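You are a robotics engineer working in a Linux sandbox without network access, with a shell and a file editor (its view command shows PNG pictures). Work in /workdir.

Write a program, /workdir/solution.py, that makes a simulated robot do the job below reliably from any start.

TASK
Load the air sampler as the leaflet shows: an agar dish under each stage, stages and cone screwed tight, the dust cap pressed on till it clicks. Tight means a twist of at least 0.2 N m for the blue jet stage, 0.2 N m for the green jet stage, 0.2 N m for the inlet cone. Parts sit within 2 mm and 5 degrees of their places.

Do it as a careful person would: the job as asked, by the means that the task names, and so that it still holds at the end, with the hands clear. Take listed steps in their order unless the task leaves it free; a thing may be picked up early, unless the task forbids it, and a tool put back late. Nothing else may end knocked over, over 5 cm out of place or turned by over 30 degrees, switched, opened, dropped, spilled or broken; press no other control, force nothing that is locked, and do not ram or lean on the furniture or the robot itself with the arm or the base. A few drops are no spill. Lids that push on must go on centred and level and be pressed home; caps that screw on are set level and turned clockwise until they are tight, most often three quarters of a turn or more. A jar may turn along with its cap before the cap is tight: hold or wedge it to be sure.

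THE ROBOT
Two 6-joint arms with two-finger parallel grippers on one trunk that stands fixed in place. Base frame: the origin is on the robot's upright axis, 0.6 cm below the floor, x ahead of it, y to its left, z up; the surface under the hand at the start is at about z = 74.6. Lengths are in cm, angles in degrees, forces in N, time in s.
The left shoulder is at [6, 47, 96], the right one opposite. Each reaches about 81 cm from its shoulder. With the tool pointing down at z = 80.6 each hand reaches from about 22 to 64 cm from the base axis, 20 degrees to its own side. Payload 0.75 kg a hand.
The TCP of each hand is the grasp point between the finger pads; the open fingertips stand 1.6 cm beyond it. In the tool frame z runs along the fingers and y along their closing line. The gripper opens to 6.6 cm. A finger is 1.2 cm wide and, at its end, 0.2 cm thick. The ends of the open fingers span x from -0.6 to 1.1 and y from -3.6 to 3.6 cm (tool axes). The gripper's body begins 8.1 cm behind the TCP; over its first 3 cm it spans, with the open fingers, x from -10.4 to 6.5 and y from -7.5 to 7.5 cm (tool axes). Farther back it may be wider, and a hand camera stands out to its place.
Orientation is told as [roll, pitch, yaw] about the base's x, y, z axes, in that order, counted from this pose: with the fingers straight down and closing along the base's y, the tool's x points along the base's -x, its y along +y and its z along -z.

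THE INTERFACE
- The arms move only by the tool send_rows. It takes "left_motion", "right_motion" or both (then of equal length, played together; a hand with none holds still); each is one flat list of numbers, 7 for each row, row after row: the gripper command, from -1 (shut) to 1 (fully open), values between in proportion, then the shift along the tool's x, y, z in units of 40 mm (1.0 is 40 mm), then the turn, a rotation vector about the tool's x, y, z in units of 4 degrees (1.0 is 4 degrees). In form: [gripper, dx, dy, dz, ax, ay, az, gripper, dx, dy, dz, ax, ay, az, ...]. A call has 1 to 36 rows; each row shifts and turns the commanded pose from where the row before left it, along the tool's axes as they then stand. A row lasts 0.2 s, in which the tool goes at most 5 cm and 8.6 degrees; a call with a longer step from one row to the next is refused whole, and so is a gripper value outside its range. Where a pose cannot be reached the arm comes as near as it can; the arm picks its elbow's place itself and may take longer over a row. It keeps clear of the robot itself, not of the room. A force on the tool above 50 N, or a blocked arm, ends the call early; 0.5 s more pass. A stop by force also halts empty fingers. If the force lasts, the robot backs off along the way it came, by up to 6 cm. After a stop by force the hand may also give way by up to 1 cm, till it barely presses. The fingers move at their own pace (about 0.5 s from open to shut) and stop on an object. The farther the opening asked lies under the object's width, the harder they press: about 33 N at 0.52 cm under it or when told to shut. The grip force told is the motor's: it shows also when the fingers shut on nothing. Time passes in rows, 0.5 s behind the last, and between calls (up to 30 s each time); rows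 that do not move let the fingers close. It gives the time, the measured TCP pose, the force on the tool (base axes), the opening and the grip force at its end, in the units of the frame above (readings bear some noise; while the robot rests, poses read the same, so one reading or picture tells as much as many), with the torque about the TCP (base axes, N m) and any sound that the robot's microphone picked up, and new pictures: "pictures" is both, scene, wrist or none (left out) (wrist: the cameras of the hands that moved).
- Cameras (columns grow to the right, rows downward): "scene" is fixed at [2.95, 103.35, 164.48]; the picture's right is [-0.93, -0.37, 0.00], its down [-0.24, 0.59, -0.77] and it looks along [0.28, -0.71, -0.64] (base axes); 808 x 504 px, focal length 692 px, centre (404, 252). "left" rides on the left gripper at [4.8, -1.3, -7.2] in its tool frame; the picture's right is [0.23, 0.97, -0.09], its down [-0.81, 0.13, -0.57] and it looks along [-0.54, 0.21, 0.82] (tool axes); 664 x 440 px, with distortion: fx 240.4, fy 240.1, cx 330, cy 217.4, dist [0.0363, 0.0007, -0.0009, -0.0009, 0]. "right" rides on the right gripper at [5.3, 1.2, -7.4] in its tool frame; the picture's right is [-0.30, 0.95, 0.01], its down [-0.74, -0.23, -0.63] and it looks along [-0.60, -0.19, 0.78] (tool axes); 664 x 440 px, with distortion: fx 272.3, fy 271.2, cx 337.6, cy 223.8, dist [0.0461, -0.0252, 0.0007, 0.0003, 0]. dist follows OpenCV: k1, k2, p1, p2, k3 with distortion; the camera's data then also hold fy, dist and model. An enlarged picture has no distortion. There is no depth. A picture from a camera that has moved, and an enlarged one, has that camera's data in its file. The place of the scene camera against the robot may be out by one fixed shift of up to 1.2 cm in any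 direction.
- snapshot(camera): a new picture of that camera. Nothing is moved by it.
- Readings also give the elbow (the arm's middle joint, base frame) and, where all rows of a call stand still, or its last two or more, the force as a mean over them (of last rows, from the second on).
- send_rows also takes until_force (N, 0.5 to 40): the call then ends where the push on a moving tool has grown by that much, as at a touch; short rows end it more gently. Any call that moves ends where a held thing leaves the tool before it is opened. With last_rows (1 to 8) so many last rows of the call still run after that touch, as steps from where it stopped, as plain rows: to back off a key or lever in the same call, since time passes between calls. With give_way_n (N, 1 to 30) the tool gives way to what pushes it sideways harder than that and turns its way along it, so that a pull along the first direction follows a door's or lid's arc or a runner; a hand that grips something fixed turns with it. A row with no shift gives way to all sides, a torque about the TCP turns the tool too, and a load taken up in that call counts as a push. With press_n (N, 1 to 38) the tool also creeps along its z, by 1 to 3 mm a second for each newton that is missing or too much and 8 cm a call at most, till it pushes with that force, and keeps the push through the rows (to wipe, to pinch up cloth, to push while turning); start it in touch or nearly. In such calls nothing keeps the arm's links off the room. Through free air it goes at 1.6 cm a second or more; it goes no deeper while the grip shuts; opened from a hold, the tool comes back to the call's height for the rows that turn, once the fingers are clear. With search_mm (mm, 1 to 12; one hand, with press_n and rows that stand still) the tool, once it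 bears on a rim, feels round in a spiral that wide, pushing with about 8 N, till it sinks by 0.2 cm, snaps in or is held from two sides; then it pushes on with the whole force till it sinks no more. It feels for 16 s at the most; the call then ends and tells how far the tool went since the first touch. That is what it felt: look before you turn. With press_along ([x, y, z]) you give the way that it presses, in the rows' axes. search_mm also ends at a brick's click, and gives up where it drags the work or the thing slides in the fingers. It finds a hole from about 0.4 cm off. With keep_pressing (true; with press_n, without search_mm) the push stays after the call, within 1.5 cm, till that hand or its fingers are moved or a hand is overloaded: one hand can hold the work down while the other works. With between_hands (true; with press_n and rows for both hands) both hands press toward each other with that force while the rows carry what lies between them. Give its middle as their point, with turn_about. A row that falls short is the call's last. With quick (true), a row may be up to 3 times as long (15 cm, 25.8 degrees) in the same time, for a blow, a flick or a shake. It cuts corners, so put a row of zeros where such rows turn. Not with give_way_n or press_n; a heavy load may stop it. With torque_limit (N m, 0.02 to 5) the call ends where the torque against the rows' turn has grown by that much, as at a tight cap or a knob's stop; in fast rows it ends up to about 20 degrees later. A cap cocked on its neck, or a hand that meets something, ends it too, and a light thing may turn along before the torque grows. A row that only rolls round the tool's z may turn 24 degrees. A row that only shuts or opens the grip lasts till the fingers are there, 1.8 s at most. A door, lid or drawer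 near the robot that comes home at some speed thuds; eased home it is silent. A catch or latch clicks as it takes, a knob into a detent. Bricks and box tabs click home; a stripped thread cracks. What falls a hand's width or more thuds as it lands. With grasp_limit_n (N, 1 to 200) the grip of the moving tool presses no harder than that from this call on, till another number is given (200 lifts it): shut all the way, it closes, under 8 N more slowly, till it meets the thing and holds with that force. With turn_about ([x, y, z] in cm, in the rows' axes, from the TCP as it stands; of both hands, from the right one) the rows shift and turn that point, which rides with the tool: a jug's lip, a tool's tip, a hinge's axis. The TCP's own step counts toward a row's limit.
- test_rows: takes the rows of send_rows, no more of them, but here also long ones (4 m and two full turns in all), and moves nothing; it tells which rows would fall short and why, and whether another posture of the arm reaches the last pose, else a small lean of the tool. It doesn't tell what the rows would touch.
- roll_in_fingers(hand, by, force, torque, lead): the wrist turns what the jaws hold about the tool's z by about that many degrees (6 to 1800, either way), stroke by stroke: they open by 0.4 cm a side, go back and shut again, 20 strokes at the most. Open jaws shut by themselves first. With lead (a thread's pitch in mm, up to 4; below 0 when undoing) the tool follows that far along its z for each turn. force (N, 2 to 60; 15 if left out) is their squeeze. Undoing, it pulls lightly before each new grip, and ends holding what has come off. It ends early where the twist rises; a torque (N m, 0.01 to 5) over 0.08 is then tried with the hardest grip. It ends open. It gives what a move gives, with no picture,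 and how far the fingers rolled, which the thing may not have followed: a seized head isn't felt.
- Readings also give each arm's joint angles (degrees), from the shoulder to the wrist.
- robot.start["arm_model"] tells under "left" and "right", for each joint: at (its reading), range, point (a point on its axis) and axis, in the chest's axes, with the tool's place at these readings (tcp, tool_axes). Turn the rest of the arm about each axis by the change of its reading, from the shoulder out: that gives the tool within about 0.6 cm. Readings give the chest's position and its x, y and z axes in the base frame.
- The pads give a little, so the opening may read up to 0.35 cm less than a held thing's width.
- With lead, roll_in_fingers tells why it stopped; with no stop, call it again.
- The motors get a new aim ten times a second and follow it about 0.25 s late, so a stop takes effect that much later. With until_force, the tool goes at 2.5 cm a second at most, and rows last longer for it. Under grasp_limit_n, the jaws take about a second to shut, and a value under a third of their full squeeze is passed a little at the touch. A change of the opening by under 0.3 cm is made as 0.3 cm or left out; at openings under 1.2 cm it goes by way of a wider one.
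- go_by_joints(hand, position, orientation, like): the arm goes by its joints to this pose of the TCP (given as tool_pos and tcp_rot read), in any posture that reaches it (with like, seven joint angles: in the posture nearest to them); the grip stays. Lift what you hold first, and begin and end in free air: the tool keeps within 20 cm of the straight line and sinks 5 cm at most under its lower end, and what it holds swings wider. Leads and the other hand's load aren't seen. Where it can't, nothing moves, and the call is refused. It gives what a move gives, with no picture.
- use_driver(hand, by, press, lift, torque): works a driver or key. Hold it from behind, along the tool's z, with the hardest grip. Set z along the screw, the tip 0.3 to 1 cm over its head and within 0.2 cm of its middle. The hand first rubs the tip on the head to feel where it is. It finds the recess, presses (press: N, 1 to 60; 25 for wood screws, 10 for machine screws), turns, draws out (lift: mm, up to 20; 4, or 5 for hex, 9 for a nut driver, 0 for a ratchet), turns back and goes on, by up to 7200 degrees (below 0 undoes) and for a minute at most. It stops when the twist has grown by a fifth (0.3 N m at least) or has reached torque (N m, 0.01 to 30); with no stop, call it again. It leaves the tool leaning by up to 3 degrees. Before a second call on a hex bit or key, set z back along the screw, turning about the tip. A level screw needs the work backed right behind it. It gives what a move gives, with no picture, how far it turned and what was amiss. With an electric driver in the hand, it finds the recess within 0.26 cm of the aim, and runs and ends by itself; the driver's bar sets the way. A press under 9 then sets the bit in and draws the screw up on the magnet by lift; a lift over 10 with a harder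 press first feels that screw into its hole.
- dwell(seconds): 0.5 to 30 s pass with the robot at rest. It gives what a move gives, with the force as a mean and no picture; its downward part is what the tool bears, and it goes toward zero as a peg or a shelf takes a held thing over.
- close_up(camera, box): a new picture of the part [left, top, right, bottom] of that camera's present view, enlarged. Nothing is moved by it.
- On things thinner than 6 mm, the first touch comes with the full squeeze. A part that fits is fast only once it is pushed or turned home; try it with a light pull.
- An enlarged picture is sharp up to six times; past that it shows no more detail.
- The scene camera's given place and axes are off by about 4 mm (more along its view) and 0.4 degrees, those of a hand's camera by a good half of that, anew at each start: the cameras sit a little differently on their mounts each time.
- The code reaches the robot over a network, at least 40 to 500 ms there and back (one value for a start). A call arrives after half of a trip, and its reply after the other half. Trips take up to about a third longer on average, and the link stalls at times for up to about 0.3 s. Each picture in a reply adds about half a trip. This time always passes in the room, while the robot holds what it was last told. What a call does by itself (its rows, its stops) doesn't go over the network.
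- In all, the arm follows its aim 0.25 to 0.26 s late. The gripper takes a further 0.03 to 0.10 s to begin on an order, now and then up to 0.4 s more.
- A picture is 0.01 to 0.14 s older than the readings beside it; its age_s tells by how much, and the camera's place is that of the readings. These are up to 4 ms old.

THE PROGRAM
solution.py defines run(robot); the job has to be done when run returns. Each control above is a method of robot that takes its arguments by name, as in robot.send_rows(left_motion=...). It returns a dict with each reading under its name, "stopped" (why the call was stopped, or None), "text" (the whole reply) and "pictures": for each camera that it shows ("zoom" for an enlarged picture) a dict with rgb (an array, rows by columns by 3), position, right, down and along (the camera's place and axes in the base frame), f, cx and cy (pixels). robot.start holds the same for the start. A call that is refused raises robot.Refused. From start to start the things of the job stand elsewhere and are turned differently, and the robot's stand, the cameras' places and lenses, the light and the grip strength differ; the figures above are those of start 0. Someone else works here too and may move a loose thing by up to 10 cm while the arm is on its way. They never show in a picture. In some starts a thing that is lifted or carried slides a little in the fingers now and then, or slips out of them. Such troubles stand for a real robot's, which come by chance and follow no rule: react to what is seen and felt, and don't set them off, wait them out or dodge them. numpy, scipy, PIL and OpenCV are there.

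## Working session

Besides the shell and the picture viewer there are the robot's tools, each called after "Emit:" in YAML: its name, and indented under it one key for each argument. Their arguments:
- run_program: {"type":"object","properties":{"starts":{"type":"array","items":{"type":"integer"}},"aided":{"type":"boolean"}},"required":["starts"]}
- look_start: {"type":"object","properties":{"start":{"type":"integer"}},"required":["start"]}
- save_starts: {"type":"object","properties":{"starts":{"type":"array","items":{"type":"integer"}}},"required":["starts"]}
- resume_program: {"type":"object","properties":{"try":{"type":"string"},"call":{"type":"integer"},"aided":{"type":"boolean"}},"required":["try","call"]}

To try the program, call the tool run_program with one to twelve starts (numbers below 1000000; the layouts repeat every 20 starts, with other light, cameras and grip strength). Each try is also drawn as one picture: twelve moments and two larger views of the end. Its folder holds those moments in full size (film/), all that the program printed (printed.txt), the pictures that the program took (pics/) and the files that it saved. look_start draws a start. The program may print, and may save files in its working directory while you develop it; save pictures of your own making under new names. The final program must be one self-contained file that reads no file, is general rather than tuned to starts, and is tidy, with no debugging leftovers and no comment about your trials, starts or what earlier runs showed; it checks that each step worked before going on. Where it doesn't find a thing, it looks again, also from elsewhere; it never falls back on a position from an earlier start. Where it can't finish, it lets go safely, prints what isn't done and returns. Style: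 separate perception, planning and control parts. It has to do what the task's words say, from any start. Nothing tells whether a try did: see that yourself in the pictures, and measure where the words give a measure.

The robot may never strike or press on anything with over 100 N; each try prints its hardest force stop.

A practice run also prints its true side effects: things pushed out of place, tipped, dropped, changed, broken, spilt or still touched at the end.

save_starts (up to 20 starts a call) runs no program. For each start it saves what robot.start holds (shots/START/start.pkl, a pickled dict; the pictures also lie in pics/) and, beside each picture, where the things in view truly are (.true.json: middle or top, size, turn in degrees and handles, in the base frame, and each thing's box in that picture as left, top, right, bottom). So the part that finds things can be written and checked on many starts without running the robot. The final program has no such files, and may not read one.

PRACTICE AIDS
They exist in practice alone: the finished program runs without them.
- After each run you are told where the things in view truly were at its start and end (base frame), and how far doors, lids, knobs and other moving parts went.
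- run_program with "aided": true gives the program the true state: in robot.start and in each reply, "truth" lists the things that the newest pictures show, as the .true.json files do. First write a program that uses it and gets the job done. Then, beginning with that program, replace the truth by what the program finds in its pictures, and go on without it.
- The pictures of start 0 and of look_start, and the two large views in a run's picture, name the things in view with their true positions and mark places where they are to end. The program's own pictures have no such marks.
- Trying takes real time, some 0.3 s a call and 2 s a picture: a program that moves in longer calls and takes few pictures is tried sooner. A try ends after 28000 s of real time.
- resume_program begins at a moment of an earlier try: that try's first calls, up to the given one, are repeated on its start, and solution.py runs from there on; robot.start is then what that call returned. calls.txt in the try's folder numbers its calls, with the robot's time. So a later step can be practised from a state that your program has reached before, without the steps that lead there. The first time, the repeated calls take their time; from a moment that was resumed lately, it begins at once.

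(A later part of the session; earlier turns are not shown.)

View /workdir/view/sc2.png

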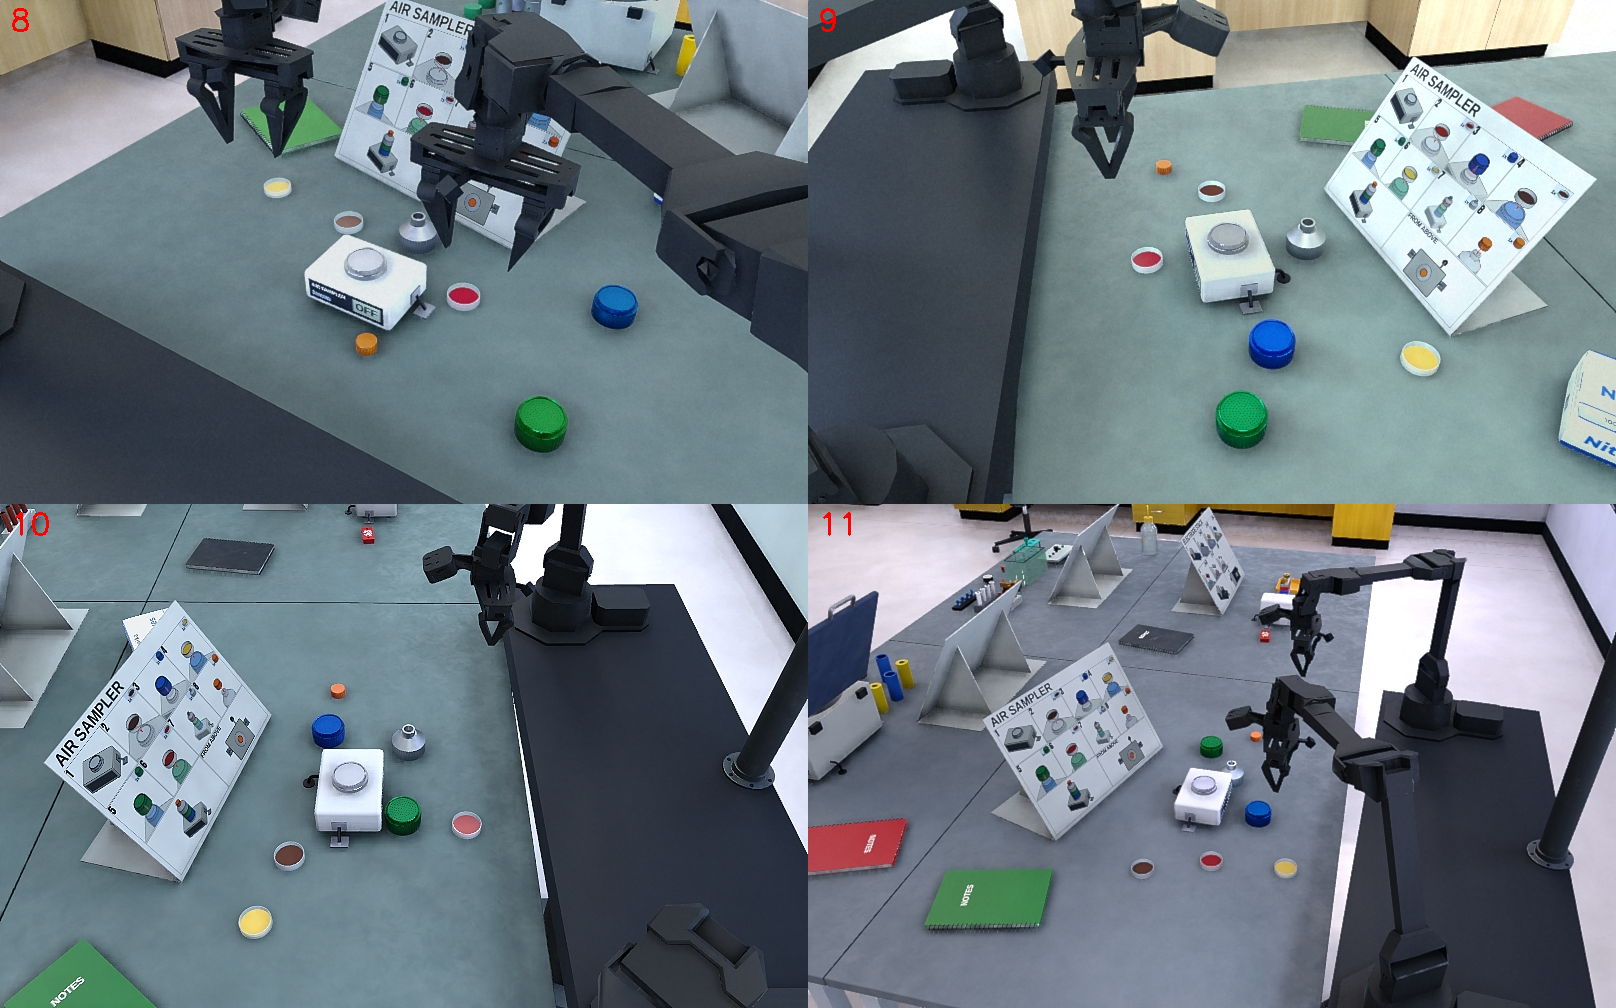

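View /workdir/view/sc3.png

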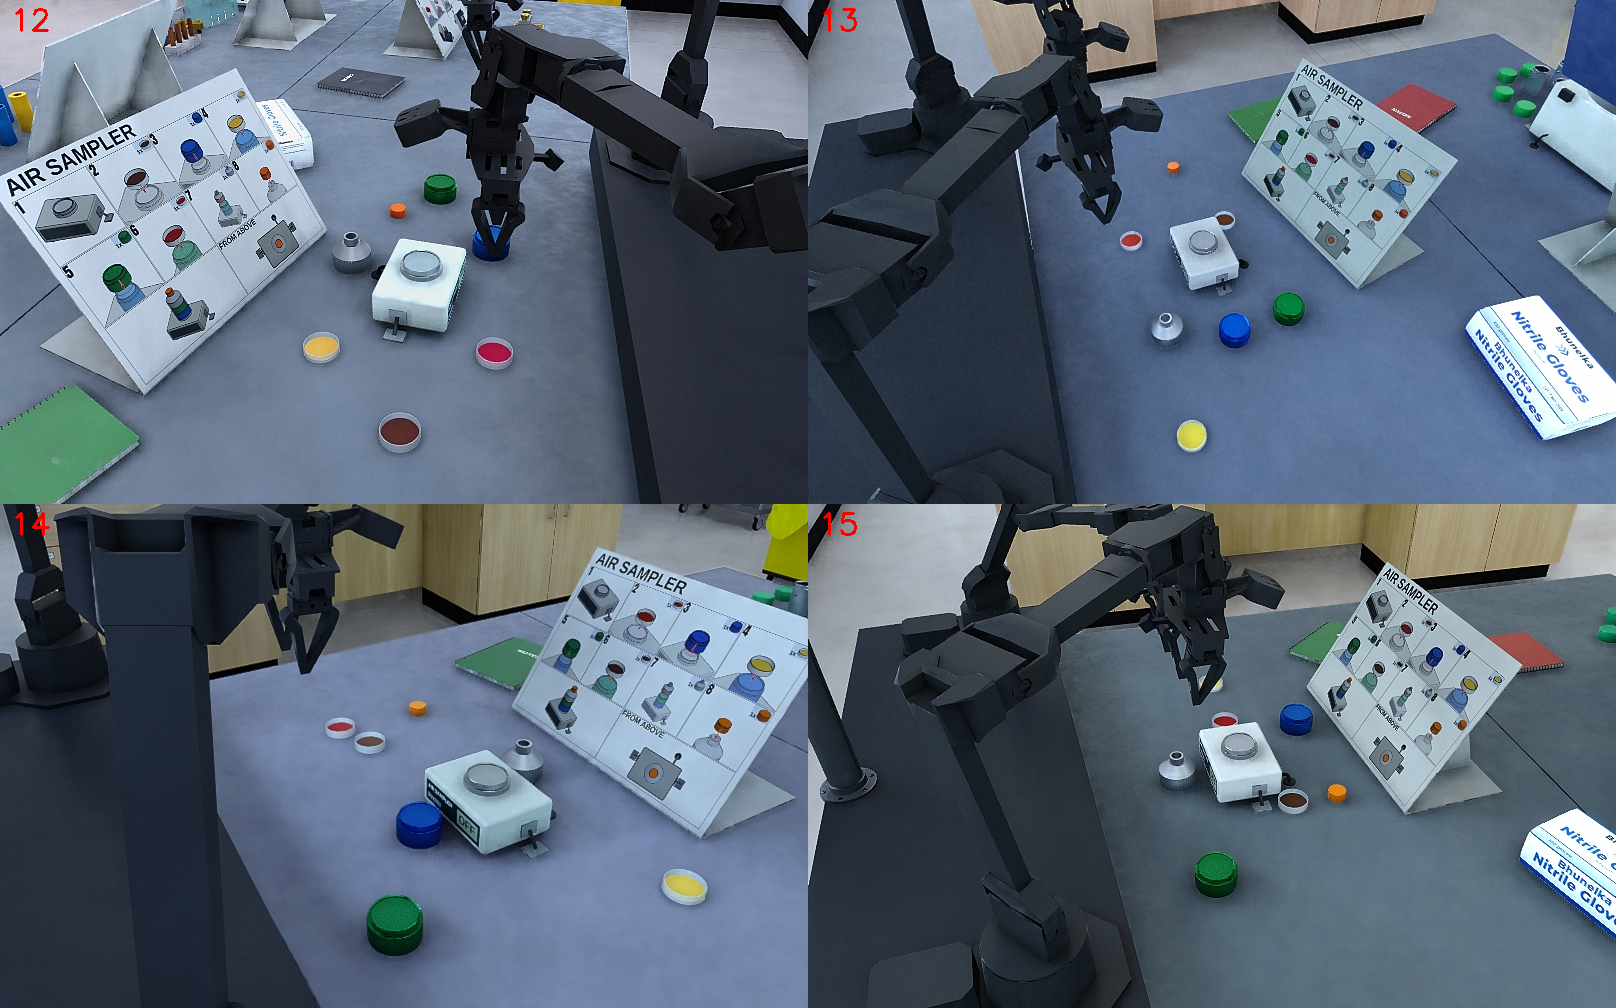

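View /workdir/view/sc4.png

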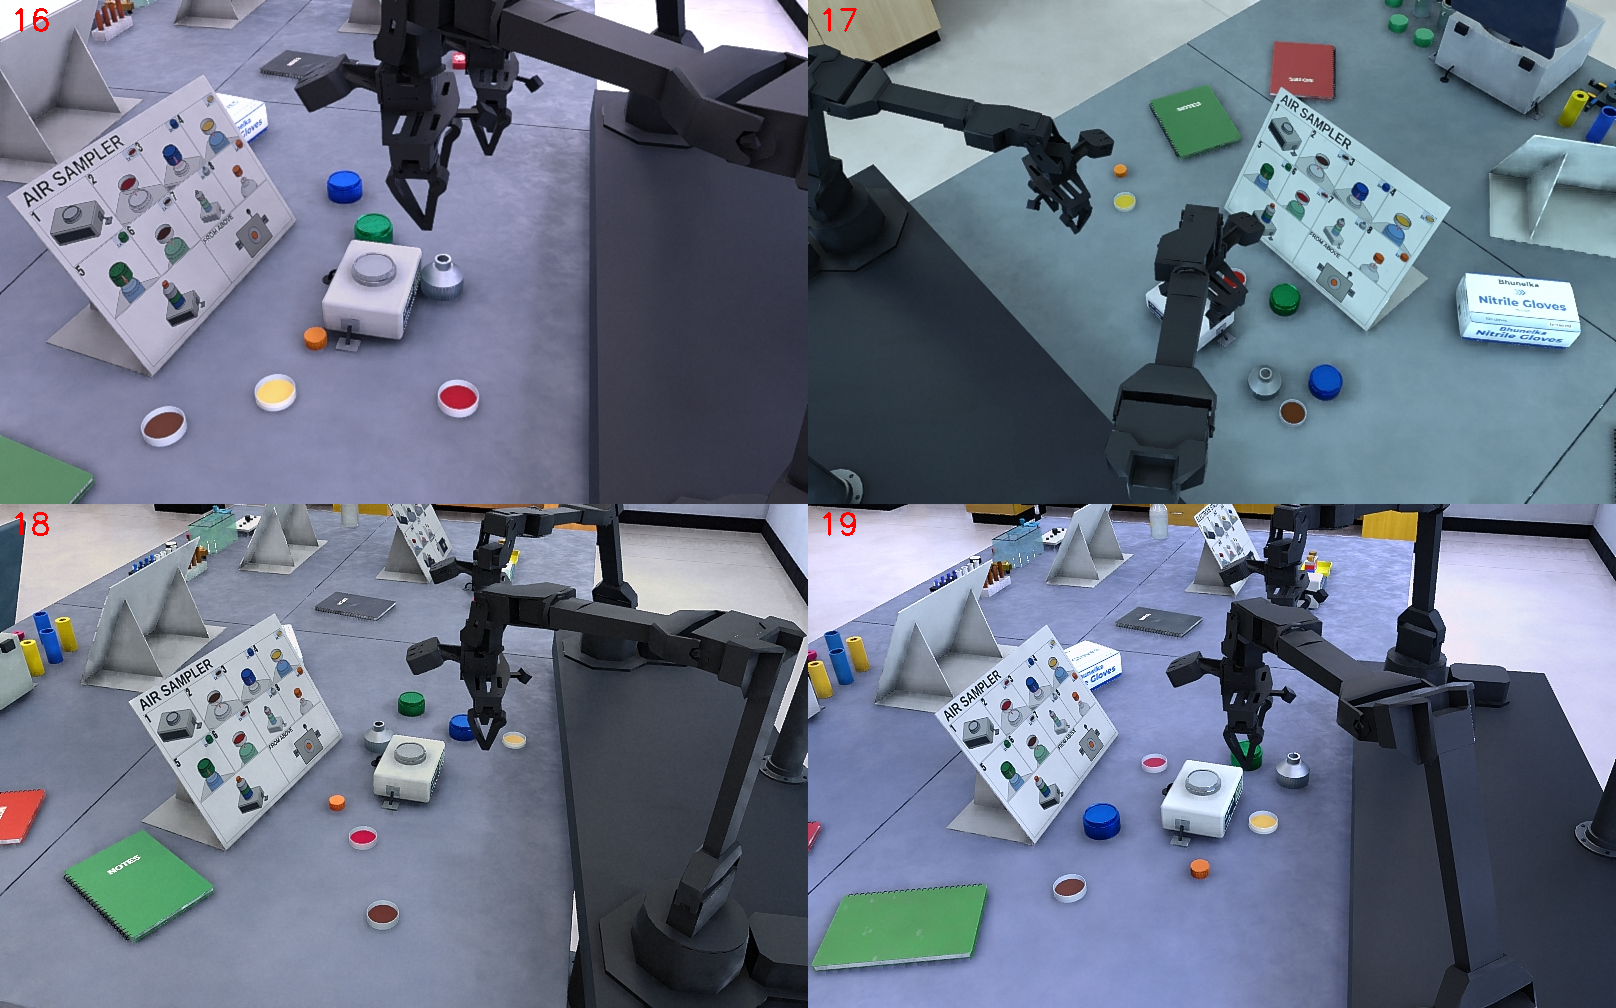

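```bash
cd /workdir; python3 -c "
import pickle
for i in range(20):
    d=pickle.load(open(f'shots/{i}/start.pkl','rb'))
    print(i,d['left_gripper_width'],d['right_gripper_width'],d['pictures']['left']['f'],d['pictures']['right']['f'],d['pictures']['left']['rgb'].shape,d['left_tcp_rot'],d['right_tcp_rot'])
"
cat > solution.py <<'EOF'
import numpy as np, pickle
def proj(p, X):
    d = np.array(X) - p['position']
    z = d @ p['along']
    return np.array([p['cx'] + p['f'] * (d @ p['right']) / z, p['cy'] + p['f'] * (d @ p['down']) / z])
def run(robot):
    s = robot.start
    print([k for k in s], [m for m in dir(robot) if not m.startswith('_')])
    print(s['truth'])
    p = s['pictures']['scene']
    for t in s['truth']:
        c = proj(p, t['centre'])
        r = robot.close_up(camera='scene', box=[int(c[0]-48), int(c[1]-32), int(c[0]+48), int(c[1]+32)])
        print(t['name'], {k: (v if k != 'rgb' else v.shape) for k, v in r['pictures']['zoom'].items()})
    print(r['text'])
    robot.close_up(camera='scene', box=[340, 220, 500, 350])
    robot.close_up(camera='scene', box=[385, 240, 460, 290])
    robot.close_up(camera='scene', box=[0, 60, 340, 400])
EOF
```

```text
0 6.6 6.6 240.4 272.3 (440, 664, 3) [0.3, 0.4, -0.1] [-0.8, 0.5, 0.1]
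1 6.61 6.61 219.7 270.4 (440, 664, 3) [0.6, 0.5, -0.1] [-0.8, 0.5, 0.0]
2 6.6 6.6 275.5 244.5 (440, 664, 3) [0.6, 0.5, -0.1] [1.5, 1.5, 0.0]
3 6.6 6.6 239.9 246.6 (440, 664, 3) [0.6, 0.4, 0.0] [-0.6, 0.5, 0.1]
4 6.6 6.6 265.7 262.9 (440, 664, 3) [0.4, 0.4, -0.1] [-0.5, 0.5, 0.0]
5 6.59 6.59 209.2 246.6 (440, 664, 3) [0.4, 0.5, 0.0] [-0.8, 0.5, 0.1]
6 6.59 6.59 263.5 208.9 (440, 664, 3) [0.1, 0.4, 0.1] [-0.8, 0.4, 0.1]
7 6.6 6.6 285.1 272.1 (440, 664, 3) [0.2, 0.5, 0.0] [-0.7, 0.6, 0.1]
8 6.59 6.59 247.8 247.0 (440, 664, 3) [0.8, 0.5, 0.0] [-0.7, 0.5, 0.1]
9 6.61 6.61 232.8 226.1 (440, 664, 3) [0.6, 0.5, -0.1] [-0.3, 0.2, -0.1]
10 6.59 6.59 275.1 231.2 (440, 664, 3) [-0.5, 0.6, 0.1] [-0.6, 0.4, 0.1]
11 6.6 6.6 247.2 269.5 (440, 664, 3) [0.7, 0.4, -0.1] [-0.3, 0.6, 0.1]
12 6.6 6.6 239.3 216.8 (440, 664, 3) [0.8, 0.5, 0.0] [-0.1, 0.5, 0.1]
13 6.59 6.59 255.1 214.9 (440, 664, 3) [0.6, 0.4, 0.0] [-0.4, 0.5, 0.0]
14 6.6 6.6 243.0 215.0 (440, 664, 3) [0.5, 0.5, 0.0] [-0.8, 0.4, 0.1]
15 6.6 6.6 212.8 228.5 (440, 664, 3) [0.8, 0.5, -0.1] [-0.4, 0.4, 0.0]
16 6.6 6.6 246.2 275.5 (440, 664, 3) [0.4, 0.7, -0.1] [-0.8, 0.5, 0.1]
17 6.6 6.6 209.6 225.5 (440, 664, 3) [0.6, 0.4, 0.0] [-0.5, 0.5, 0.1]
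18 6.59 6.59 225.6 204.5 (440, 664, 3) [0.4, 0.4, 0.0] [-0.6, 0.4, 0.0]
19 6.6 6.6 207.8 250.2 (440, 664, 3) [0.6, 0.4, 0.0] [-0.7, 0.3, 0.1]
```

Emit:
run_program:
  starts: [12]
  aided: true

```text
start 12: the program ran to its end; ended at 3 s after 10 calls; force stops 0; side effects: none; picture: runs/002_start12/film.png
truly, at the start (base frame, cm): brown agar dish middle [44.0, 14.2, 73.7], turned 109.0 degrees; yellow agar dish middle [57.4, 1.7, 73.7], turned 63.0 degrees; red agar dish middle [33.5, -1.4, 73.7], turned 146.0 degrees; blue jet stage middle [35.6, -27.0, 74.8], turned 22.0 degrees; green jet stage middle [46.5, -44.0, 74.8], turned 62.0 degrees; inlet cone middle [58.2, -19.4, 75.8], turned -20.0 degrees; orange dust cap middle [53.4, -35.9, 73.8], turned 31.0 degrees
truly, at the end (base frame, cm): brown agar dish middle [44.0, 14.2, 73.7], turned 109.0 degrees; yellow agar dish middle [57.4, 1.7, 73.7], turned 63.0 degrees; red agar dish middle [33.5, -1.4, 73.7], turned 146.0 degrees; blue jet stage middle [35.6, -27.0, 74.8], turned 22.0 degrees; green jet stage middle [46.5, -44.0, 74.8], turned 62.0 degrees; inlet cone middle [58.2, -19.4, 75.8], turned -20.0 degrees; orange dust cap middle [53.4, -35.9, 73.8], turned 31.0 degrees
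{'name': 'blue jet stage', 'centre': [35.6, -27.0, 74.8], 'size': [6.3, 6.3, 3.5], 'yaw': 22.0, 'tilt': 0, 'foot_top_z': [73.0, 76.6]}, {'name': 'green jet stage', 'centre': [46.5, -44.0, 74.8], 'size': [6.3, 6.3, 3.5], 'yaw': 62.0, 'tilt': 0, 'foot_top_z': [73.0, 76.6]}, {'name': 'inlet cone', 'centre': [58.2, -19.4, 75.8], 'size': [6.3, 6.3, 5.4], 'yaw': -20.0, 'tilt': 0, 'foot_top_z': [73.0, 78.5]}, {'name': 'orange dust cap', 'centre': [53.4, -35.9, 73.8], 'size': [3.0, 3.0, 1.6], 'yaw': 31.0, 'tilt': 0, 'foot_top_z': [73.0, 74.7]}]
brown agar dish {'position': array([ 35.24,  62.28, 135.4 ]), 'right': array([-0.9855, -0.1697,  0.    ]), 'down': array([-0.0966,  0.5609, -0.8223]), 'along': array([ 0.1395, -0.8103, -0.5691]), 'f': 4945.3, 'cx': 435.5, 'cy': -1252.1, 'age_s': 0.134, 'rgb': (504, 808, 3)}
yellow agar dish {'position': array([ 35.24,  62.28, 135.4 ]), 'right': array([-0.9855, -0.1697,  0.    ]), 'down': array([-0.0966,  0.5609, -0.8223]), 'along': array([ 0.1395, -0.8103, -0.5691]), 'f': 4945.3, 'cx': 1065.5, 'cy': -574.9, 'age_s': 0.137, 'rgb': (504, 808, 3)}
red agar dish {'position': array([ 35.24,  62.28, 135.4 ]), 'right': array([-0.9855, -0.1697,  0.    ]), 'down': array([-0.0966,  0.5609, -0.8223]), 'along': array([ 0.1395, -0.8103, -0.5691]), 'f': 4945.3, 'cx': -304.8, 'cy': -614.2, 'age_s': 0.107, 'rgb': (504, 808, 3)}
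blue jet stage {'position': array([ 35.24,  62.28, 135.4 ]), 'right': array([-0.9855, -0.1697,  0.    ]), 'down': array([-0.0966,  0.5609, -0.8223]), 'along': array([ 0.1395, -0.8103, -0.5691]), 'f': 4945.3, 'cx': -273.2, 'cy': 267.8, 'age_s': 0.121, 'rgb': (504, 808, 3)}
green jet stage {'position': array([ 35.24,  62.28, 135.4 ]), 'right': array([-0.9855, -0.1697,  0.    ]), 'down': array([-0.0966,  0.5609, -0.8223]), 'along': array([ 0.1395, -0.8103, -0.5691]), 'f': 4945.3, 'cx': 128.4, 'cy': 693.0, 'age_s': 0.124, 'rgb': (504, 808, 3)}
inlet cone {'position': array([ 35.24,  62.28, 135.4 ]), 'right': array([-0.9855, -0.1697,  0.    ]), 'down': array([-0.0966,  0.5609, -0.8223]), 'along': array([ 0.1395, -0.8103, -0.5691]), 'f': 4945.3, 'cx': 829.2, 'cy': 212.6, 'age_s': 0.137, 'rgb': (504, 808, 3)}
orange dust cap {'position': array([ 35.24,  62.28, 135.4 ]), 'right': array([-0.9855, -0.1697,  0.    ]), 'down': array([-0.0966,  0.5609, -0.8223]), 'along': array([ 0.1395, -0.8103, -0.5691]), 'f': 4945.3, 'cx': 459.1, 'cy': 519.8, 'age_s': 0.107, 'rgb': (504, 808, 3)}
7.87 times; it has an f, cx and cy of its own
```

```bash
cd /workdir; ls runs/002_start12 runs/002_start12/*/; head -c 1500 runs/002_start12/printed.txt; cat runs/002_start12/calls.txt
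cat > tools_m.py <<'EOF'
import sys,cv2,numpy as np
def mont(files,out,cols=3,w=540):
    ims=[]
    for f in files:
        im=cv2.imread(f) if isinstance(f,str) else f
        im=cv2.resize(im,(w,int(im.shape[0]*w/im.shape[1])),interpolation=cv2.INTER_AREA)
        if isinstance(f,str): cv2.putText(im,f.split('/')[-1][:-4],(5,16),0,0.5,(0,0,255),1)
        ims.append(im)
    h=max(i.shape[0] for i in ims)
    ims=[cv2.copyMakeBorder(i,0,h-i.shape[0],0,0,0) for i in ims]
    while len(ims)%cols: ims.append(ims[0]*0)
    cv2.imwrite(out,np.vstack([np.hstack(ims[i:i+cols]) for i in range(0,len(ims),cols)]))
if __name__=='__main__':
    mont(sys.argv[4:],sys.argv[1],int(sys.argv[2]),int(sys.argv[3]))
EOF
python3 tools_m.py view/a.png 3 540 $(ls runs/002_start12/pics/*zoom*.png | sed -n '1p;5,9p')
```

```text
runs/002_start12:
calls.txt
film
film.png
pics
printed.txt
solution.py

runs/002_start12/film/:
00_0s.png
01_0s.png
02_0s.png
03_0s.png
04_0s.png
05_0s.png
06_3s.png
07_3s.png
08_3s.png
09_3s.png
10_3s.png
11_3s.png

runs/002_start12/pics/:
000_left.json
000_left.png
000_right.json
000_right.png
000_scene.json
000_scene.png
001_zoom.json
001_zoom.png
002_zoom.json
002_zoom.png
003_zoom.json
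003_zoom.png
004_zoom.json
004_zoom.png
005_zoom.json
005_zoom.png
006_zoom.json
006_zoom.png
007_zoom.json
007_zoom.png
008_zoom.json
008_zoom.png
009_zoom.json
009_zoom.png
010_zoom.json
010_zoom.png
['stopped', 'text', 'time_s', 'left_tool_pos', 'left_tcp_rot', 'left_wrist_force', 'left_ft_torque', 'left_gripper_width', 'left_grasp_force', 'left_joint angles', 'left_elbow', 'right_tool_pos', 'right_tcp_rot', 'right_wrist_force', 'right_ft_torque', 'right_gripper_width', 'right_grasp_force', 'right_joint angles', 'right_elbow', 'chest position', 'chest axes', 'truth', 'pictures', 'arm_model'] ['Refused', 'start']
[{'name': 'brown agar dish', 'centre': [44.0, 14.2, 73.7], 'size': [5.0, 5.0, 1.3], 'yaw': 109.0, 'tilt': 0, 'foot_top_z': [73.0, 74.3]}, {'name': 'yellow agar dish', 'centre': [57.4, 1.7, 73.7], 'size': [5.0, 5.0, 1.3], 'yaw': 63.0, 'tilt': 0, 'foot_top_z': [73.0, 74.3]}, {'name': 'red agar dish', 'centre': [33.5, -1.4, 73.7], 'size': [5.0, 5.0, 1.3], 'yaw': 146.0, 'tilt': 0, 'foot_top_z': [73.0, 74.3]}, {'name': 'blue jet stage', 'centre': [35.6, -27.0, 74.8], 'size': [6.3, 6.3, 3.5], 'yaw': 22.0, 'tilt': 0, 'foot_top_z': [73.0, 76.6]}, {'name': 'green jet stage', 'centre': [46.5, -44.0, 74.8], 'size': [6.3, 6.3, 3.5], 'yaw': 62.0, 'tilt': 0, 'foot_top_z': [73.0, 76.6]}, {'name': 'inlet cone', 'centre': [58.2, -19.4, 75.8], 'size': [6.3, 6.3, 5.4], 'yaw': -20.0, 'tilt': 0, 'foot_top_z': [73.0, 78.5]}, {'name': 'orange dust cap', 'centre': [53.4, -35.9, 73.8], 'size': [3.0, 3.0, 1.6], 'yaw': 31.0, 'tilt': 0, 'foot_top_z': [73.0, 74.7]}]
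brown agar dish {'position': array([ 35.24,  62.28, 135.4 ]), 'right': array([-0.9855, -0.1697,  0.    ]), 'down': array([-0.091 0.1 s close_up
2 0.4 s close_up
3 0.7 s close_up
4 0.9 s close_up
5 1.2 s close_up
6 1.5 s close_up
7 1.8 s close_up
8 2.0 s close_up
9 2.3 s close_up
10 2.6 s close_up
```

View /workdir/view/a.png

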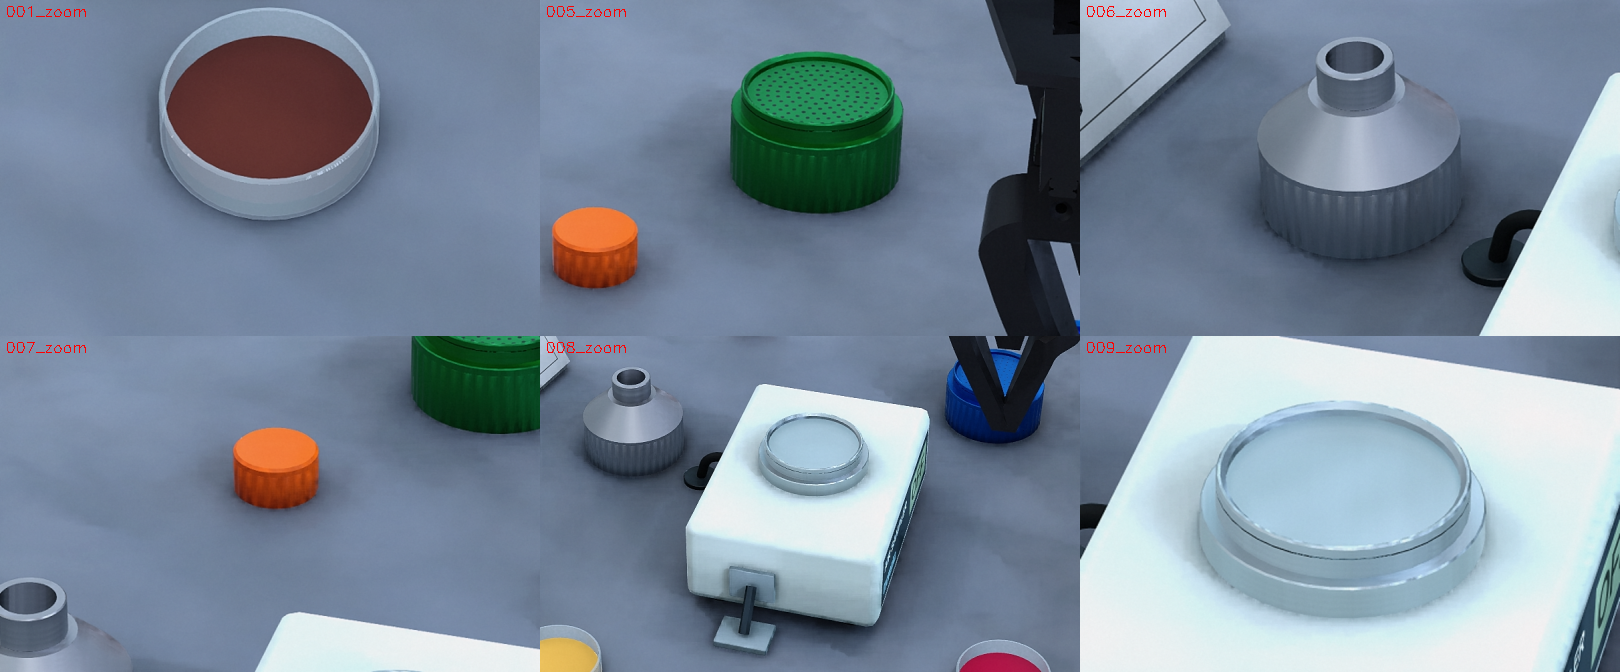

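View /workdir/runs/002_start12/pics/010_zoom.png

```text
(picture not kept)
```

View /workdir/runs/002_start12/film.png

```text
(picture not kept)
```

```bash
cd /workdir; python3 -c "
import json,pickle,numpy as np
px={0:(352,268),1:(447,245),2:(415,270),3:(422,239),4:(460,234),5:(412,226),6:(345,299),7:(392,261),8:(365,261),9:(419,236),10:(350,271),11:(396,280),12:(421,263),13:(395,240),14:(487,272),15:(431,238),16:(373,267),17:(380,290),18:(410,247),19:(395,275)}
for i in range(20):
    T={t['name']:t for t in json.load(open(f'shots/{i}/pics/000_scene.true.json'))['things']}
    p=pickle.load(open(f'shots/{i}/start.pkl','rb'))['pictures']['scene']
    z=T['red agar dish']['foot_top_z'][0]+6.6*T['blue jet stage']['size'][0]/6.3
    d=p['along']+p['right']*(px[i][0]-p['cx'])/p['f']+p['down']*(px[i][1]-p['cy'])/p['f']
    X=p['position']+d*(z-p['position'][2])/d[2]
    D=lambda X:'%.0f/%.0f'%(np.hypot(X[0]-6,X[1]-47),np.hypot(X[0]-6,X[1]+47))
    print(i,T['blue jet stage']['size'][0],X[:2].round(1),D(X),' | ',' '.join(n[:3]+' '+D(t['centre']) for n,t in sorted(T.items()) if n!='leaflet'))
"
```

```text
0 6.0 [47.4 17.8] 51/77  |  blu 50/62 bro 54/88 gre 67/48 inl 64/71 ora 34/89 red 41/101 yel 65/58
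1 6.7 [49.9  3.4] 62/67  |  blu 68/45 bro 50/62 gre 83/41 inl 78/62 ora 38/80 red 56/91 yel 72/53
2 6.4 [49.9  0.7] 64/65  |  blu 98/71 bro 68/42 gre 87/51 inl 83/61 ora 52/74 red 57/52 yel 53/85
3 6.8 [48.2 -1.1] 64/62  |  blu 69/76 bro 47/71 gre 84/41 inl 87/54 ora 54/54 red 83/64 yel 45/91
4 6.0 [44.8 -6.3] 66/56  |  blu 70/63 bro 97/40 gre 88/22 inl 83/52 ora 55/50 red 50/67 yel 48/80
5 6.4 [45.2 16.2] 50/74  |  blu 63/54 bro 39/79 gre 86/56 inl 43/67 ora 42/87 red 66/76 yel 59/79
6 6.8 [48. 14.] 53/74  |  blu 52/57 bro 53/95 gre 39/71 inl 70/61 ora 62/58 red 56/86 yel 45/92
7 6.3 [51.4  9. ] 59/72  |  blu 60/56 bro 37/90 gre 68/46 inl 71/75 ora 64/83 red 43/79 yel 54/97
8 6.1 [47.4 11.1] 55/71  |  blu 89/60 bro 59/87 gre 75/40 inl 67/79 ora 53/60 red 68/64 yel 56/102
9 6.6 [49.3 -3.9] 67/61  |  blu 85/52 bro 53/76 gre 91/42 inl 75/72 ora 41/80 red 58/54 yel 101/69
10 6.7 [51.  -1.2] 66/64  |  blu 83/58 bro 66/81 gre 56/62 inl 71/47 ora 93/52 red 48/58 yel 64/93
11 6.2 [55.9 -6.4] 73/64  |  blu 63/55 bro 62/86 gre 93/57 inl 80/54 ora 96/44 red 54/72 yel 45/62
12 6.3 [ 45.9 -14.7] 73/51  |  blu 80/36 bro 50/72 gre 100/41 inl 84/59 ora 95/49 red 56/53 yel 69/71
13 5.9 [50.2 -7.4] 70/59  |  blu 85/49 bro 70/72 gre 91/59 inl 76/41 ora 53/85 red 54/59 yel 93/31
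14 6.5 [55.9 -6. ] 73/65  |  blu 66/54 bro 51/77 gre 74/36 inl 76/74 ora 59/89 red 45/81 yel 100/62
15 6.7 [47.6 -4.3] 66/60  |  blu 70/76 bro 80/55 gre 83/32 inl 59/51 ora 85/62 red 57/71 yel 49/84
16 6.5 [48.2  2.5] 61/65  |  blu 90/60 bro 63/101 gre 75/59 inl 59/57 ora 58/78 red 38/73 yel 55/88
17 6.0 [46.3 -7. ] 67/57  |  blu 96/47 bro 92/39 gre 86/60 inl 86/42 ora 56/93 red 76/63 yel 54/84
18 6.3 [48.9 -1.6] 65/62  |  blu 74/42 bro 42/93 gre 88/49 inl 78/61 ora 66/79 red 55/82 yel 68/36
19 6.6 [ 45.4 -10.4] 70/54  |  blu 74/72 bro 65/84 gre 81/39 inl 74/34 ora 54/65 red 87/57 yel 61/48
```

```bash
cd /workdir; mkdir -p dev; cat > dev/base0.py <<'EOF'
import numpy as np, pickle, time
from scipy.spatial.transform import Rotation as Rot
R0 = np.diag([-1., 1, -1])
SH = {'left': np.array([6, 47, 96.]), 'right': np.array([6, -47, 96.])}
np.set_printoptions(precision=2, suppress=True, linewidth=200)
def rot(axis, deg): return Rot.from_rotvec(np.radians(deg) * np.array(axis, float)).as_matrix()
def pose(r, h): return np.array(r[h + '_tool_pos'], float), Rot.from_euler('xyz', r[h + '_tcp_rot'], degrees=True).as_matrix() @ R0
def lean(head, tilt): return rot([0, 0, 1], head) @ rot([0, 1, 0], -tilt) @ R0
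def heading(h, p): return np.degrees(np.arctan2(p[1] - SH[h][1], p[0] - SH[h][0]))
class Arm:
    def __init__(s, robot, h):
        s.robot, s.h, s.r = robot, h, robot.start
        s.p, s.R = pose(s.r, h); s.g = 1.0
    def rows(s, p, R, v=3., w=6., n=1):
        rv = Rot.from_matrix(s.R.T @ R).as_rotvec()
        n = max(n, int(np.ceil(np.linalg.norm(p - s.p) / v)), int(np.ceil(np.degrees(np.linalg.norm(rv)) / w)))
        out = []; d = (p - s.p) / n
        for i in range(n):
            out.append([s.g, *(s.R.T @ d / 4), *(np.degrees(rv) / n / 4)])
            s.R = s.R @ Rot.from_rotvec(rv / n).as_matrix()
        s.p = np.array(p, float)
        return out
    def send(s, rows, **k):
        for i in range(0, len(rows), 36):
            s.r = s.robot.send_rows(**{s.h + '_motion': [float(x) for r in rows[i:i + 36] for x in r]}, **k)
            if s.r['stopped']: print('STOP', s.r['stopped']); break
        return s.r
    def go(s, p, R=None, v=3., w=6., n=1, **k):
        return s.send(s.rows(np.array(p, float), s.R if R is None else R, v, w, n), **k)
    def show(s, tag=''):
        p, R = pose(s.r, s.h)
        print(tag, 't%.1f' % s.r['time_s'], 'cmd', s.p, 'err', p - s.p, np.degrees(Rot.from_matrix(R @ s.R.T).as_rotvec()), 'F', s.r[s.h + '_wrist_force'], s.r[s.h + '_ft_torque'], 'q', s.r[s.h + '_joint angles'], 'w', s.r[s.h + '_gripper_width'], s.r[s.h + '_grasp_force'])
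EOF
cat dev/base0.py > solution.py; cat >> solution.py <<'EOF'
def run(robot):
    a = Arm(robot, 'left')
    a.show()
    for i in range(2): a.go(a.p); a.show('zero')
    S = np.array([49.9, 3.4, 86.0])
    R = lean(heading('left', S), 25)
    a.go(S + [0, 0, 8], R, pictures='both'); a.show('above'); print(a.r['text'])
    a.go(S, R, pictures='both'); a.show('at')
    for i in range(2): a.go(a.p); a.show('zero')
    robot.close_up(camera='left', box=[166, 110, 498, 330])
    hd = rot([0, 0, 1], heading('left', S))
    for k, nm in enumerate('rtz'):
        for sg in (1, -1):
            for i in range(6):
                a.go(a.p + sg * 0.15 * hd[:, k], pictures='wrist' if i in (2, 5) else 'none')
                print(nm, sg, hd.T @ (a.p - S), hd.T @ (pose(a.r, 'left')[0] - S), a.r['left_joint angles'], a.r['left_wrist_force'])
EOF
python3 -c "
import pickle,numpy as np,sys
sys.path.insert(0,'dev')
from base0 import *
for i in range(20):
    d=pickle.load(open(f'shots/{i}/start.pkl','rb'))
    o=[]
    for h in ('left','right'):
        p,R=pose(d,h); c=d['pictures'][h]
        o+= [R.T@(c['position']-p), R.T@c['along'], R.T@c['right']]
    print(i,*o)
"
```

```text
0 [ 4.85 -1.35 -7.07] [-0.54  0.21  0.82] [ 0.23  0.97 -0.09] [ 5.33  1.25 -7.36] [-0.6  -0.19  0.78] [-0.3   0.95  0.01]
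1 [ 5.59 -2.15 -7.41] [-0.51  0.12  0.85] [0.25 0.97 0.01] [ 5.16  1.62 -7.43] [-0.58 -0.12  0.81] [-0.28  0.96 -0.06]
2 [ 5.13 -1.4  -6.82] [-0.55  0.21  0.81] [0.37 0.93 0.  ] [ 5.16  0.93 -6.89] [-0.65 -0.11  0.76] [-0.23  0.97 -0.05]
3 [ 4.5  -1.79 -7.03] [-0.61  0.17  0.77] [ 0.2   0.98 -0.05] [ 4.87  1.42 -7.19] [-0.52 -0.11  0.85] [-0.18  0.98  0.02]
4 [ 5.04 -1.69 -6.82] [-0.62  0.19  0.76] [ 0.22  0.97 -0.06] [ 4.52  1.83 -7.11] [-0.52 -0.14  0.84] [-0.26  0.97 -0.  ]
5 [ 4.59 -1.37 -7.04] [-0.63  0.17  0.76] [0.31 0.95 0.04] [ 4.89  1.01 -7.03] [-0.54 -0.17  0.83] [-0.28  0.96  0.01]
6 [ 4.84 -1.37 -6.97] [-0.63  0.16  0.76] [0.27 0.96 0.02] [ 4.92  1.84 -6.91] [-0.52 -0.21  0.83] [-0.28  0.96  0.06]
7 [ 4.96 -1.89 -7.14] [-0.62  0.11  0.77] [0.21 0.98 0.03] [ 5.07  0.94 -7.42] [-0.6  -0.16  0.78] [-0.29  0.96 -0.03]
8 [ 5.23 -1.25 -7.24] [-0.63  0.16  0.76] [0.3  0.95 0.05] [ 4.56  1.18 -7.12] [-0.54 -0.15  0.83] [-0.27  0.96 -0.  ]
9 [ 5.37 -2.1  -7.25] [-0.61  0.22  0.76] [ 0.23  0.97 -0.09] [ 4.6   1.55 -7.26] [-0.56 -0.09  0.83] [-0.18  0.98 -0.02]
10 [ 5.02 -1.04 -6.92] [-0.59  0.21  0.78] [ 0.32  0.95 -0.01] [ 5.53  1.04 -7.09] [-0.65 -0.14  0.75] [-0.24  0.97 -0.03]
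11 [ 4.88 -0.93 -7.32] [-0.56  0.16  0.81] [ 0.25  0.97 -0.02] [ 5.1   1.58 -6.91] [-0.52 -0.16  0.84] [-0.29  0.96  0.  ]
12 [ 5.08 -1.21 -7.22] [-0.65  0.11  0.75] [0.26 0.96 0.08] [ 4.98  0.77 -7.07] [-0.51 -0.16  0.84] [-0.2   0.98  0.06]
13 [ 4.5  -1.35 -7.  ] [-0.49  0.18  0.85] [ 0.33  0.94 -0.01] [ 5.23  1.77 -7.12] [-0.62 -0.12  0.77] [-0.27  0.96 -0.06]
14 [ 5.22 -1.58 -6.87] [-0.62  0.14  0.78] [0.24 0.97 0.02] [ 5.01  1.73 -6.97] [-0.53 -0.11  0.84] [-0.21  0.98 -0.01]
15 [ 4.67 -1.15 -7.02] [-0.59  0.1   0.8 ] [0.26 0.96 0.07] [ 5.    1.41 -7.17] [-0.58 -0.21  0.78] [-0.22  0.97  0.1 ]
16 [ 5.22 -1.21 -7.22] [-0.54  0.15  0.83] [0.31 0.95 0.03] [ 4.65  1.06 -7.14] [-0.54 -0.1   0.84] [-0.25  0.97 -0.05]
17 [ 5.23 -1.71 -7.32] [-0.52  0.12  0.85] [ 0.16  0.99 -0.04] [ 5.    1.82 -6.92] [-0.61 -0.23  0.76] [-0.31  0.95  0.04]
18 [ 5.09 -0.87 -6.96] [-0.55  0.2   0.81] [ 0.21  0.97 -0.1 ] [ 5.31  1.49 -7.38] [-0.57 -0.22  0.79] [-0.34  0.94  0.01]
19 [ 4.97 -0.91 -7.35] [-0.54  0.1   0.84] [0.29 0.95 0.08] [ 5.28  1.   -7.09] [-0.6  -0.14  0.79] [-0.32  0.94 -0.07]
```

Emit:
run_program:
  starts: [1]
  aided: true

```text
start 1: the program ran to its end; ended at 35 s after 43 calls; force stops 0; side effects: none; picture: runs/003_start1/film.png
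truly, at the start (base frame, cm): red agar dish middle [58.3, 27.9, 74.8], turned -137.0 degrees; yellow agar dish middle [46.1, -13.1, 74.8], turned 108.0 degrees; brown agar dish middle [35.7, 6.9, 74.8], turned -141.0 degrees; blue jet stage middle [36.4, -14.0, 76.0], turned -86.0 degrees; green jet stage middle [42.3, -27.6, 76.0], turned -106.0 degrees; inlet cone middle [56.9, -11.6, 77.0], turned 122.0 degrees; orange dust cap middle [37.8, 26.0, 74.9], turned -114.0 degrees
truly, at the end (base frame, cm): red agar dish middle [58.3, 27.9, 74.8], turned -137.0 degrees; yellow agar dish middle [46.1, -13.1, 74.8], turned 108.0 degrees; brown agar dish middle [35.7, 6.9, 74.8], turned -141.0 degrees; blue jet stage middle [36.4, -14.0, 76.0], turned -86.0 degrees; green jet stage middle [42.3, -27.6, 76.0], turned -106.0 degrees; inlet cone middle [56.9, -11.6, 77.0], turned 122.0 degrees; orange dust cap middle [37.8, 26.0, 74.9], turned -114.0 degrees; leaflet middle [80.3, 1.2, 86.7], turned -93.0 degrees
0. 0.] [-0.21 -0.04 -1.52] [44.9, 45.2, 0.0, 64.4, -0.1, 47.0, 0.2] [12.7, -13.9, -1.8]
t 1 [0.   0.15 0.  ] [-0.23 -0.02 -1.55] [44.8, 45.2, 0.0, 64.4, -0.1, 47.0, 0.2] [13.5, -13.9, -1.9]
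t 1 [0.  0.3 0. ] [-0.22  0.15 -1.54] [44.7, 45.2, 0.0, 64.4, 0.0, 47.0, 0.0] [9.8, -11.3, -2.4]
t 1 [0.   0.45 0.  ] [-0.2   0.33 -1.55] [44.5, 45.2, 0.0, 64.4, 0.1, 47.0, -0.2] [9.6, -9.4, -2.0]
t 1 [0.  0.6 0. ] [-0.21  0.51 -1.54] [44.3, 45.3, 0.0, 64.4, 0.2, 47.0, -0.5] [8.4, -10.6, -2.0]
t 1 [0.   0.75 0.  ] [-0.2   0.56 -1.54] [44.2, 45.2, 0.0, 64.4, 0.3, 47.0, -0.6] [12.9, -13.4, -1.6]
t 1 [0.  0.9 0. ] [-0.22  0.79 -1.55] [44.0, 45.3, 0.0, 64.4, 0.4, 47.0, -0.9] [9.2, -9.7, -2.3]
t -1 [0.   0.75 0.  ] [-0.22  0.79 -1.55] [44.0, 45.2, 0.0, 64.4, 0.4, 47.0, -0.9] [12.5, -12.7, -2.1]
t -1 [0.  0.6 0. ] [-0.22  0.79 -1.55] [44.0, 45.3, 0.0, 64.4, 0.4, 47.0, -0.9] [9.6, -9.0, -2.2]
t -1 [0.   0.45 0.  ] [-0.23  0.67 -1.55] [44.1, 45.2, 0.0, 64.4, 0.4, 47.0, -0.7] [13.5, -12.2, -1.1]
t -1 [0.  0.3 0. ] [-0.22  0.5  -1.56] [44.3, 45.2, 0.0, 64.4, 0.3, 47.0, -0.4] [9.1, -8.5, -3.0]
t -1 [0.   0.15 0.  ] [-0.22  0.38 -1.57] [44.4, 45.2, 0.0, 64.4, 0.2, 47.0, -0.3] [13.7, -12.1, -1.8]
t -1 [-0.  0.  0.] [-0.21  0.2  -1.55] [44.6, 45.2, 0.0, 64.5, 0.1, 47.0, -0.1] [9.3, -9.6, -2.6]
z 1 [-0.    0.    0.15] [-0.23  0.18 -1.57] [44.6, 45.2, 0.0, 64.5, 0.1, 47.0, 0.0] [14.7, -13.1, -3.1]
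z 1 [-0.   0.   0.3] [-0.24  0.18 -1.58] [44.6, 45.2, 0.0, 64.5, 0.1, 47.1, 0.0] [7.1, -5.5, -4.9]
z 1 [-0.    0.    0.45] [-0.3   0.11 -1.61] [44.7, 45.2, 0.0, 64.5, 0.0, 47.3, 0.0] [6.0, -5.6, -5.1]
z 1 [-0.   0.   0.6] [-0.4   0.11 -1.64] [44.7, 45.3, 0.0, 64.5, 0.0, 47.5, 0.0] [3.7, -3.2, -5.6]
z 1 [-0.    0.    0.75] [-0.39  0.11 -1.48] [44.7, 45.1, 0.0, 64.5, 0.0, 47.7, 0.1] [3.8, -3.1, -6.4]
z 1 [-0.   0.   0.9] [-0.42  0.09 -1.38] [44.7, 45.0, 0.0, 64.5, 0.0, 47.8, 0.1] [3.2, -2.5, -5.7]
z -1 [-0.    0.    0.75] [-0.42  0.09 -1.37] [44.7, 45.0, 0.0, 64.5, 0.0, 47.8, 0.1] [3.8, -3.1, -5.1]
z -1 [-0.   0.   0.6] [-0.42  0.09 -1.37] [44.7, 45.0, 0.0, 64.5, 0.0, 47.8, 0.1] [6.4, -6.1, -3.6]
z -1 [-0.    0.    0.45] [-0.4   0.09 -1.36] [44.7, 45.0, 0.0, 64.5, 0.0, 47.7, 0.1] [7.4, -6.4, -2.9]
z -1 [-0.   0.   0.3] [-0.32  0.11 -1.32] [44.7, 44.9, 0.0, 64.5, 0.0, 47.5, 0.1] [10.8, -10.8, -1.7]
z -1 [-0.    0.    0.15] [-0.28  0.1  -1.3 ] [44.7, 44.9, 0.0, 64.5, 0.0, 47.4, 0.1] [7.5, -8.0, -2.0]
z -1 [-0.  0.  0.] [-0.25  0.11 -1.27] [44.7, 44.9, 0.0, 64.5, 0.0, 47.2, 0.1] [5.1, -5.3, -1.2]
```

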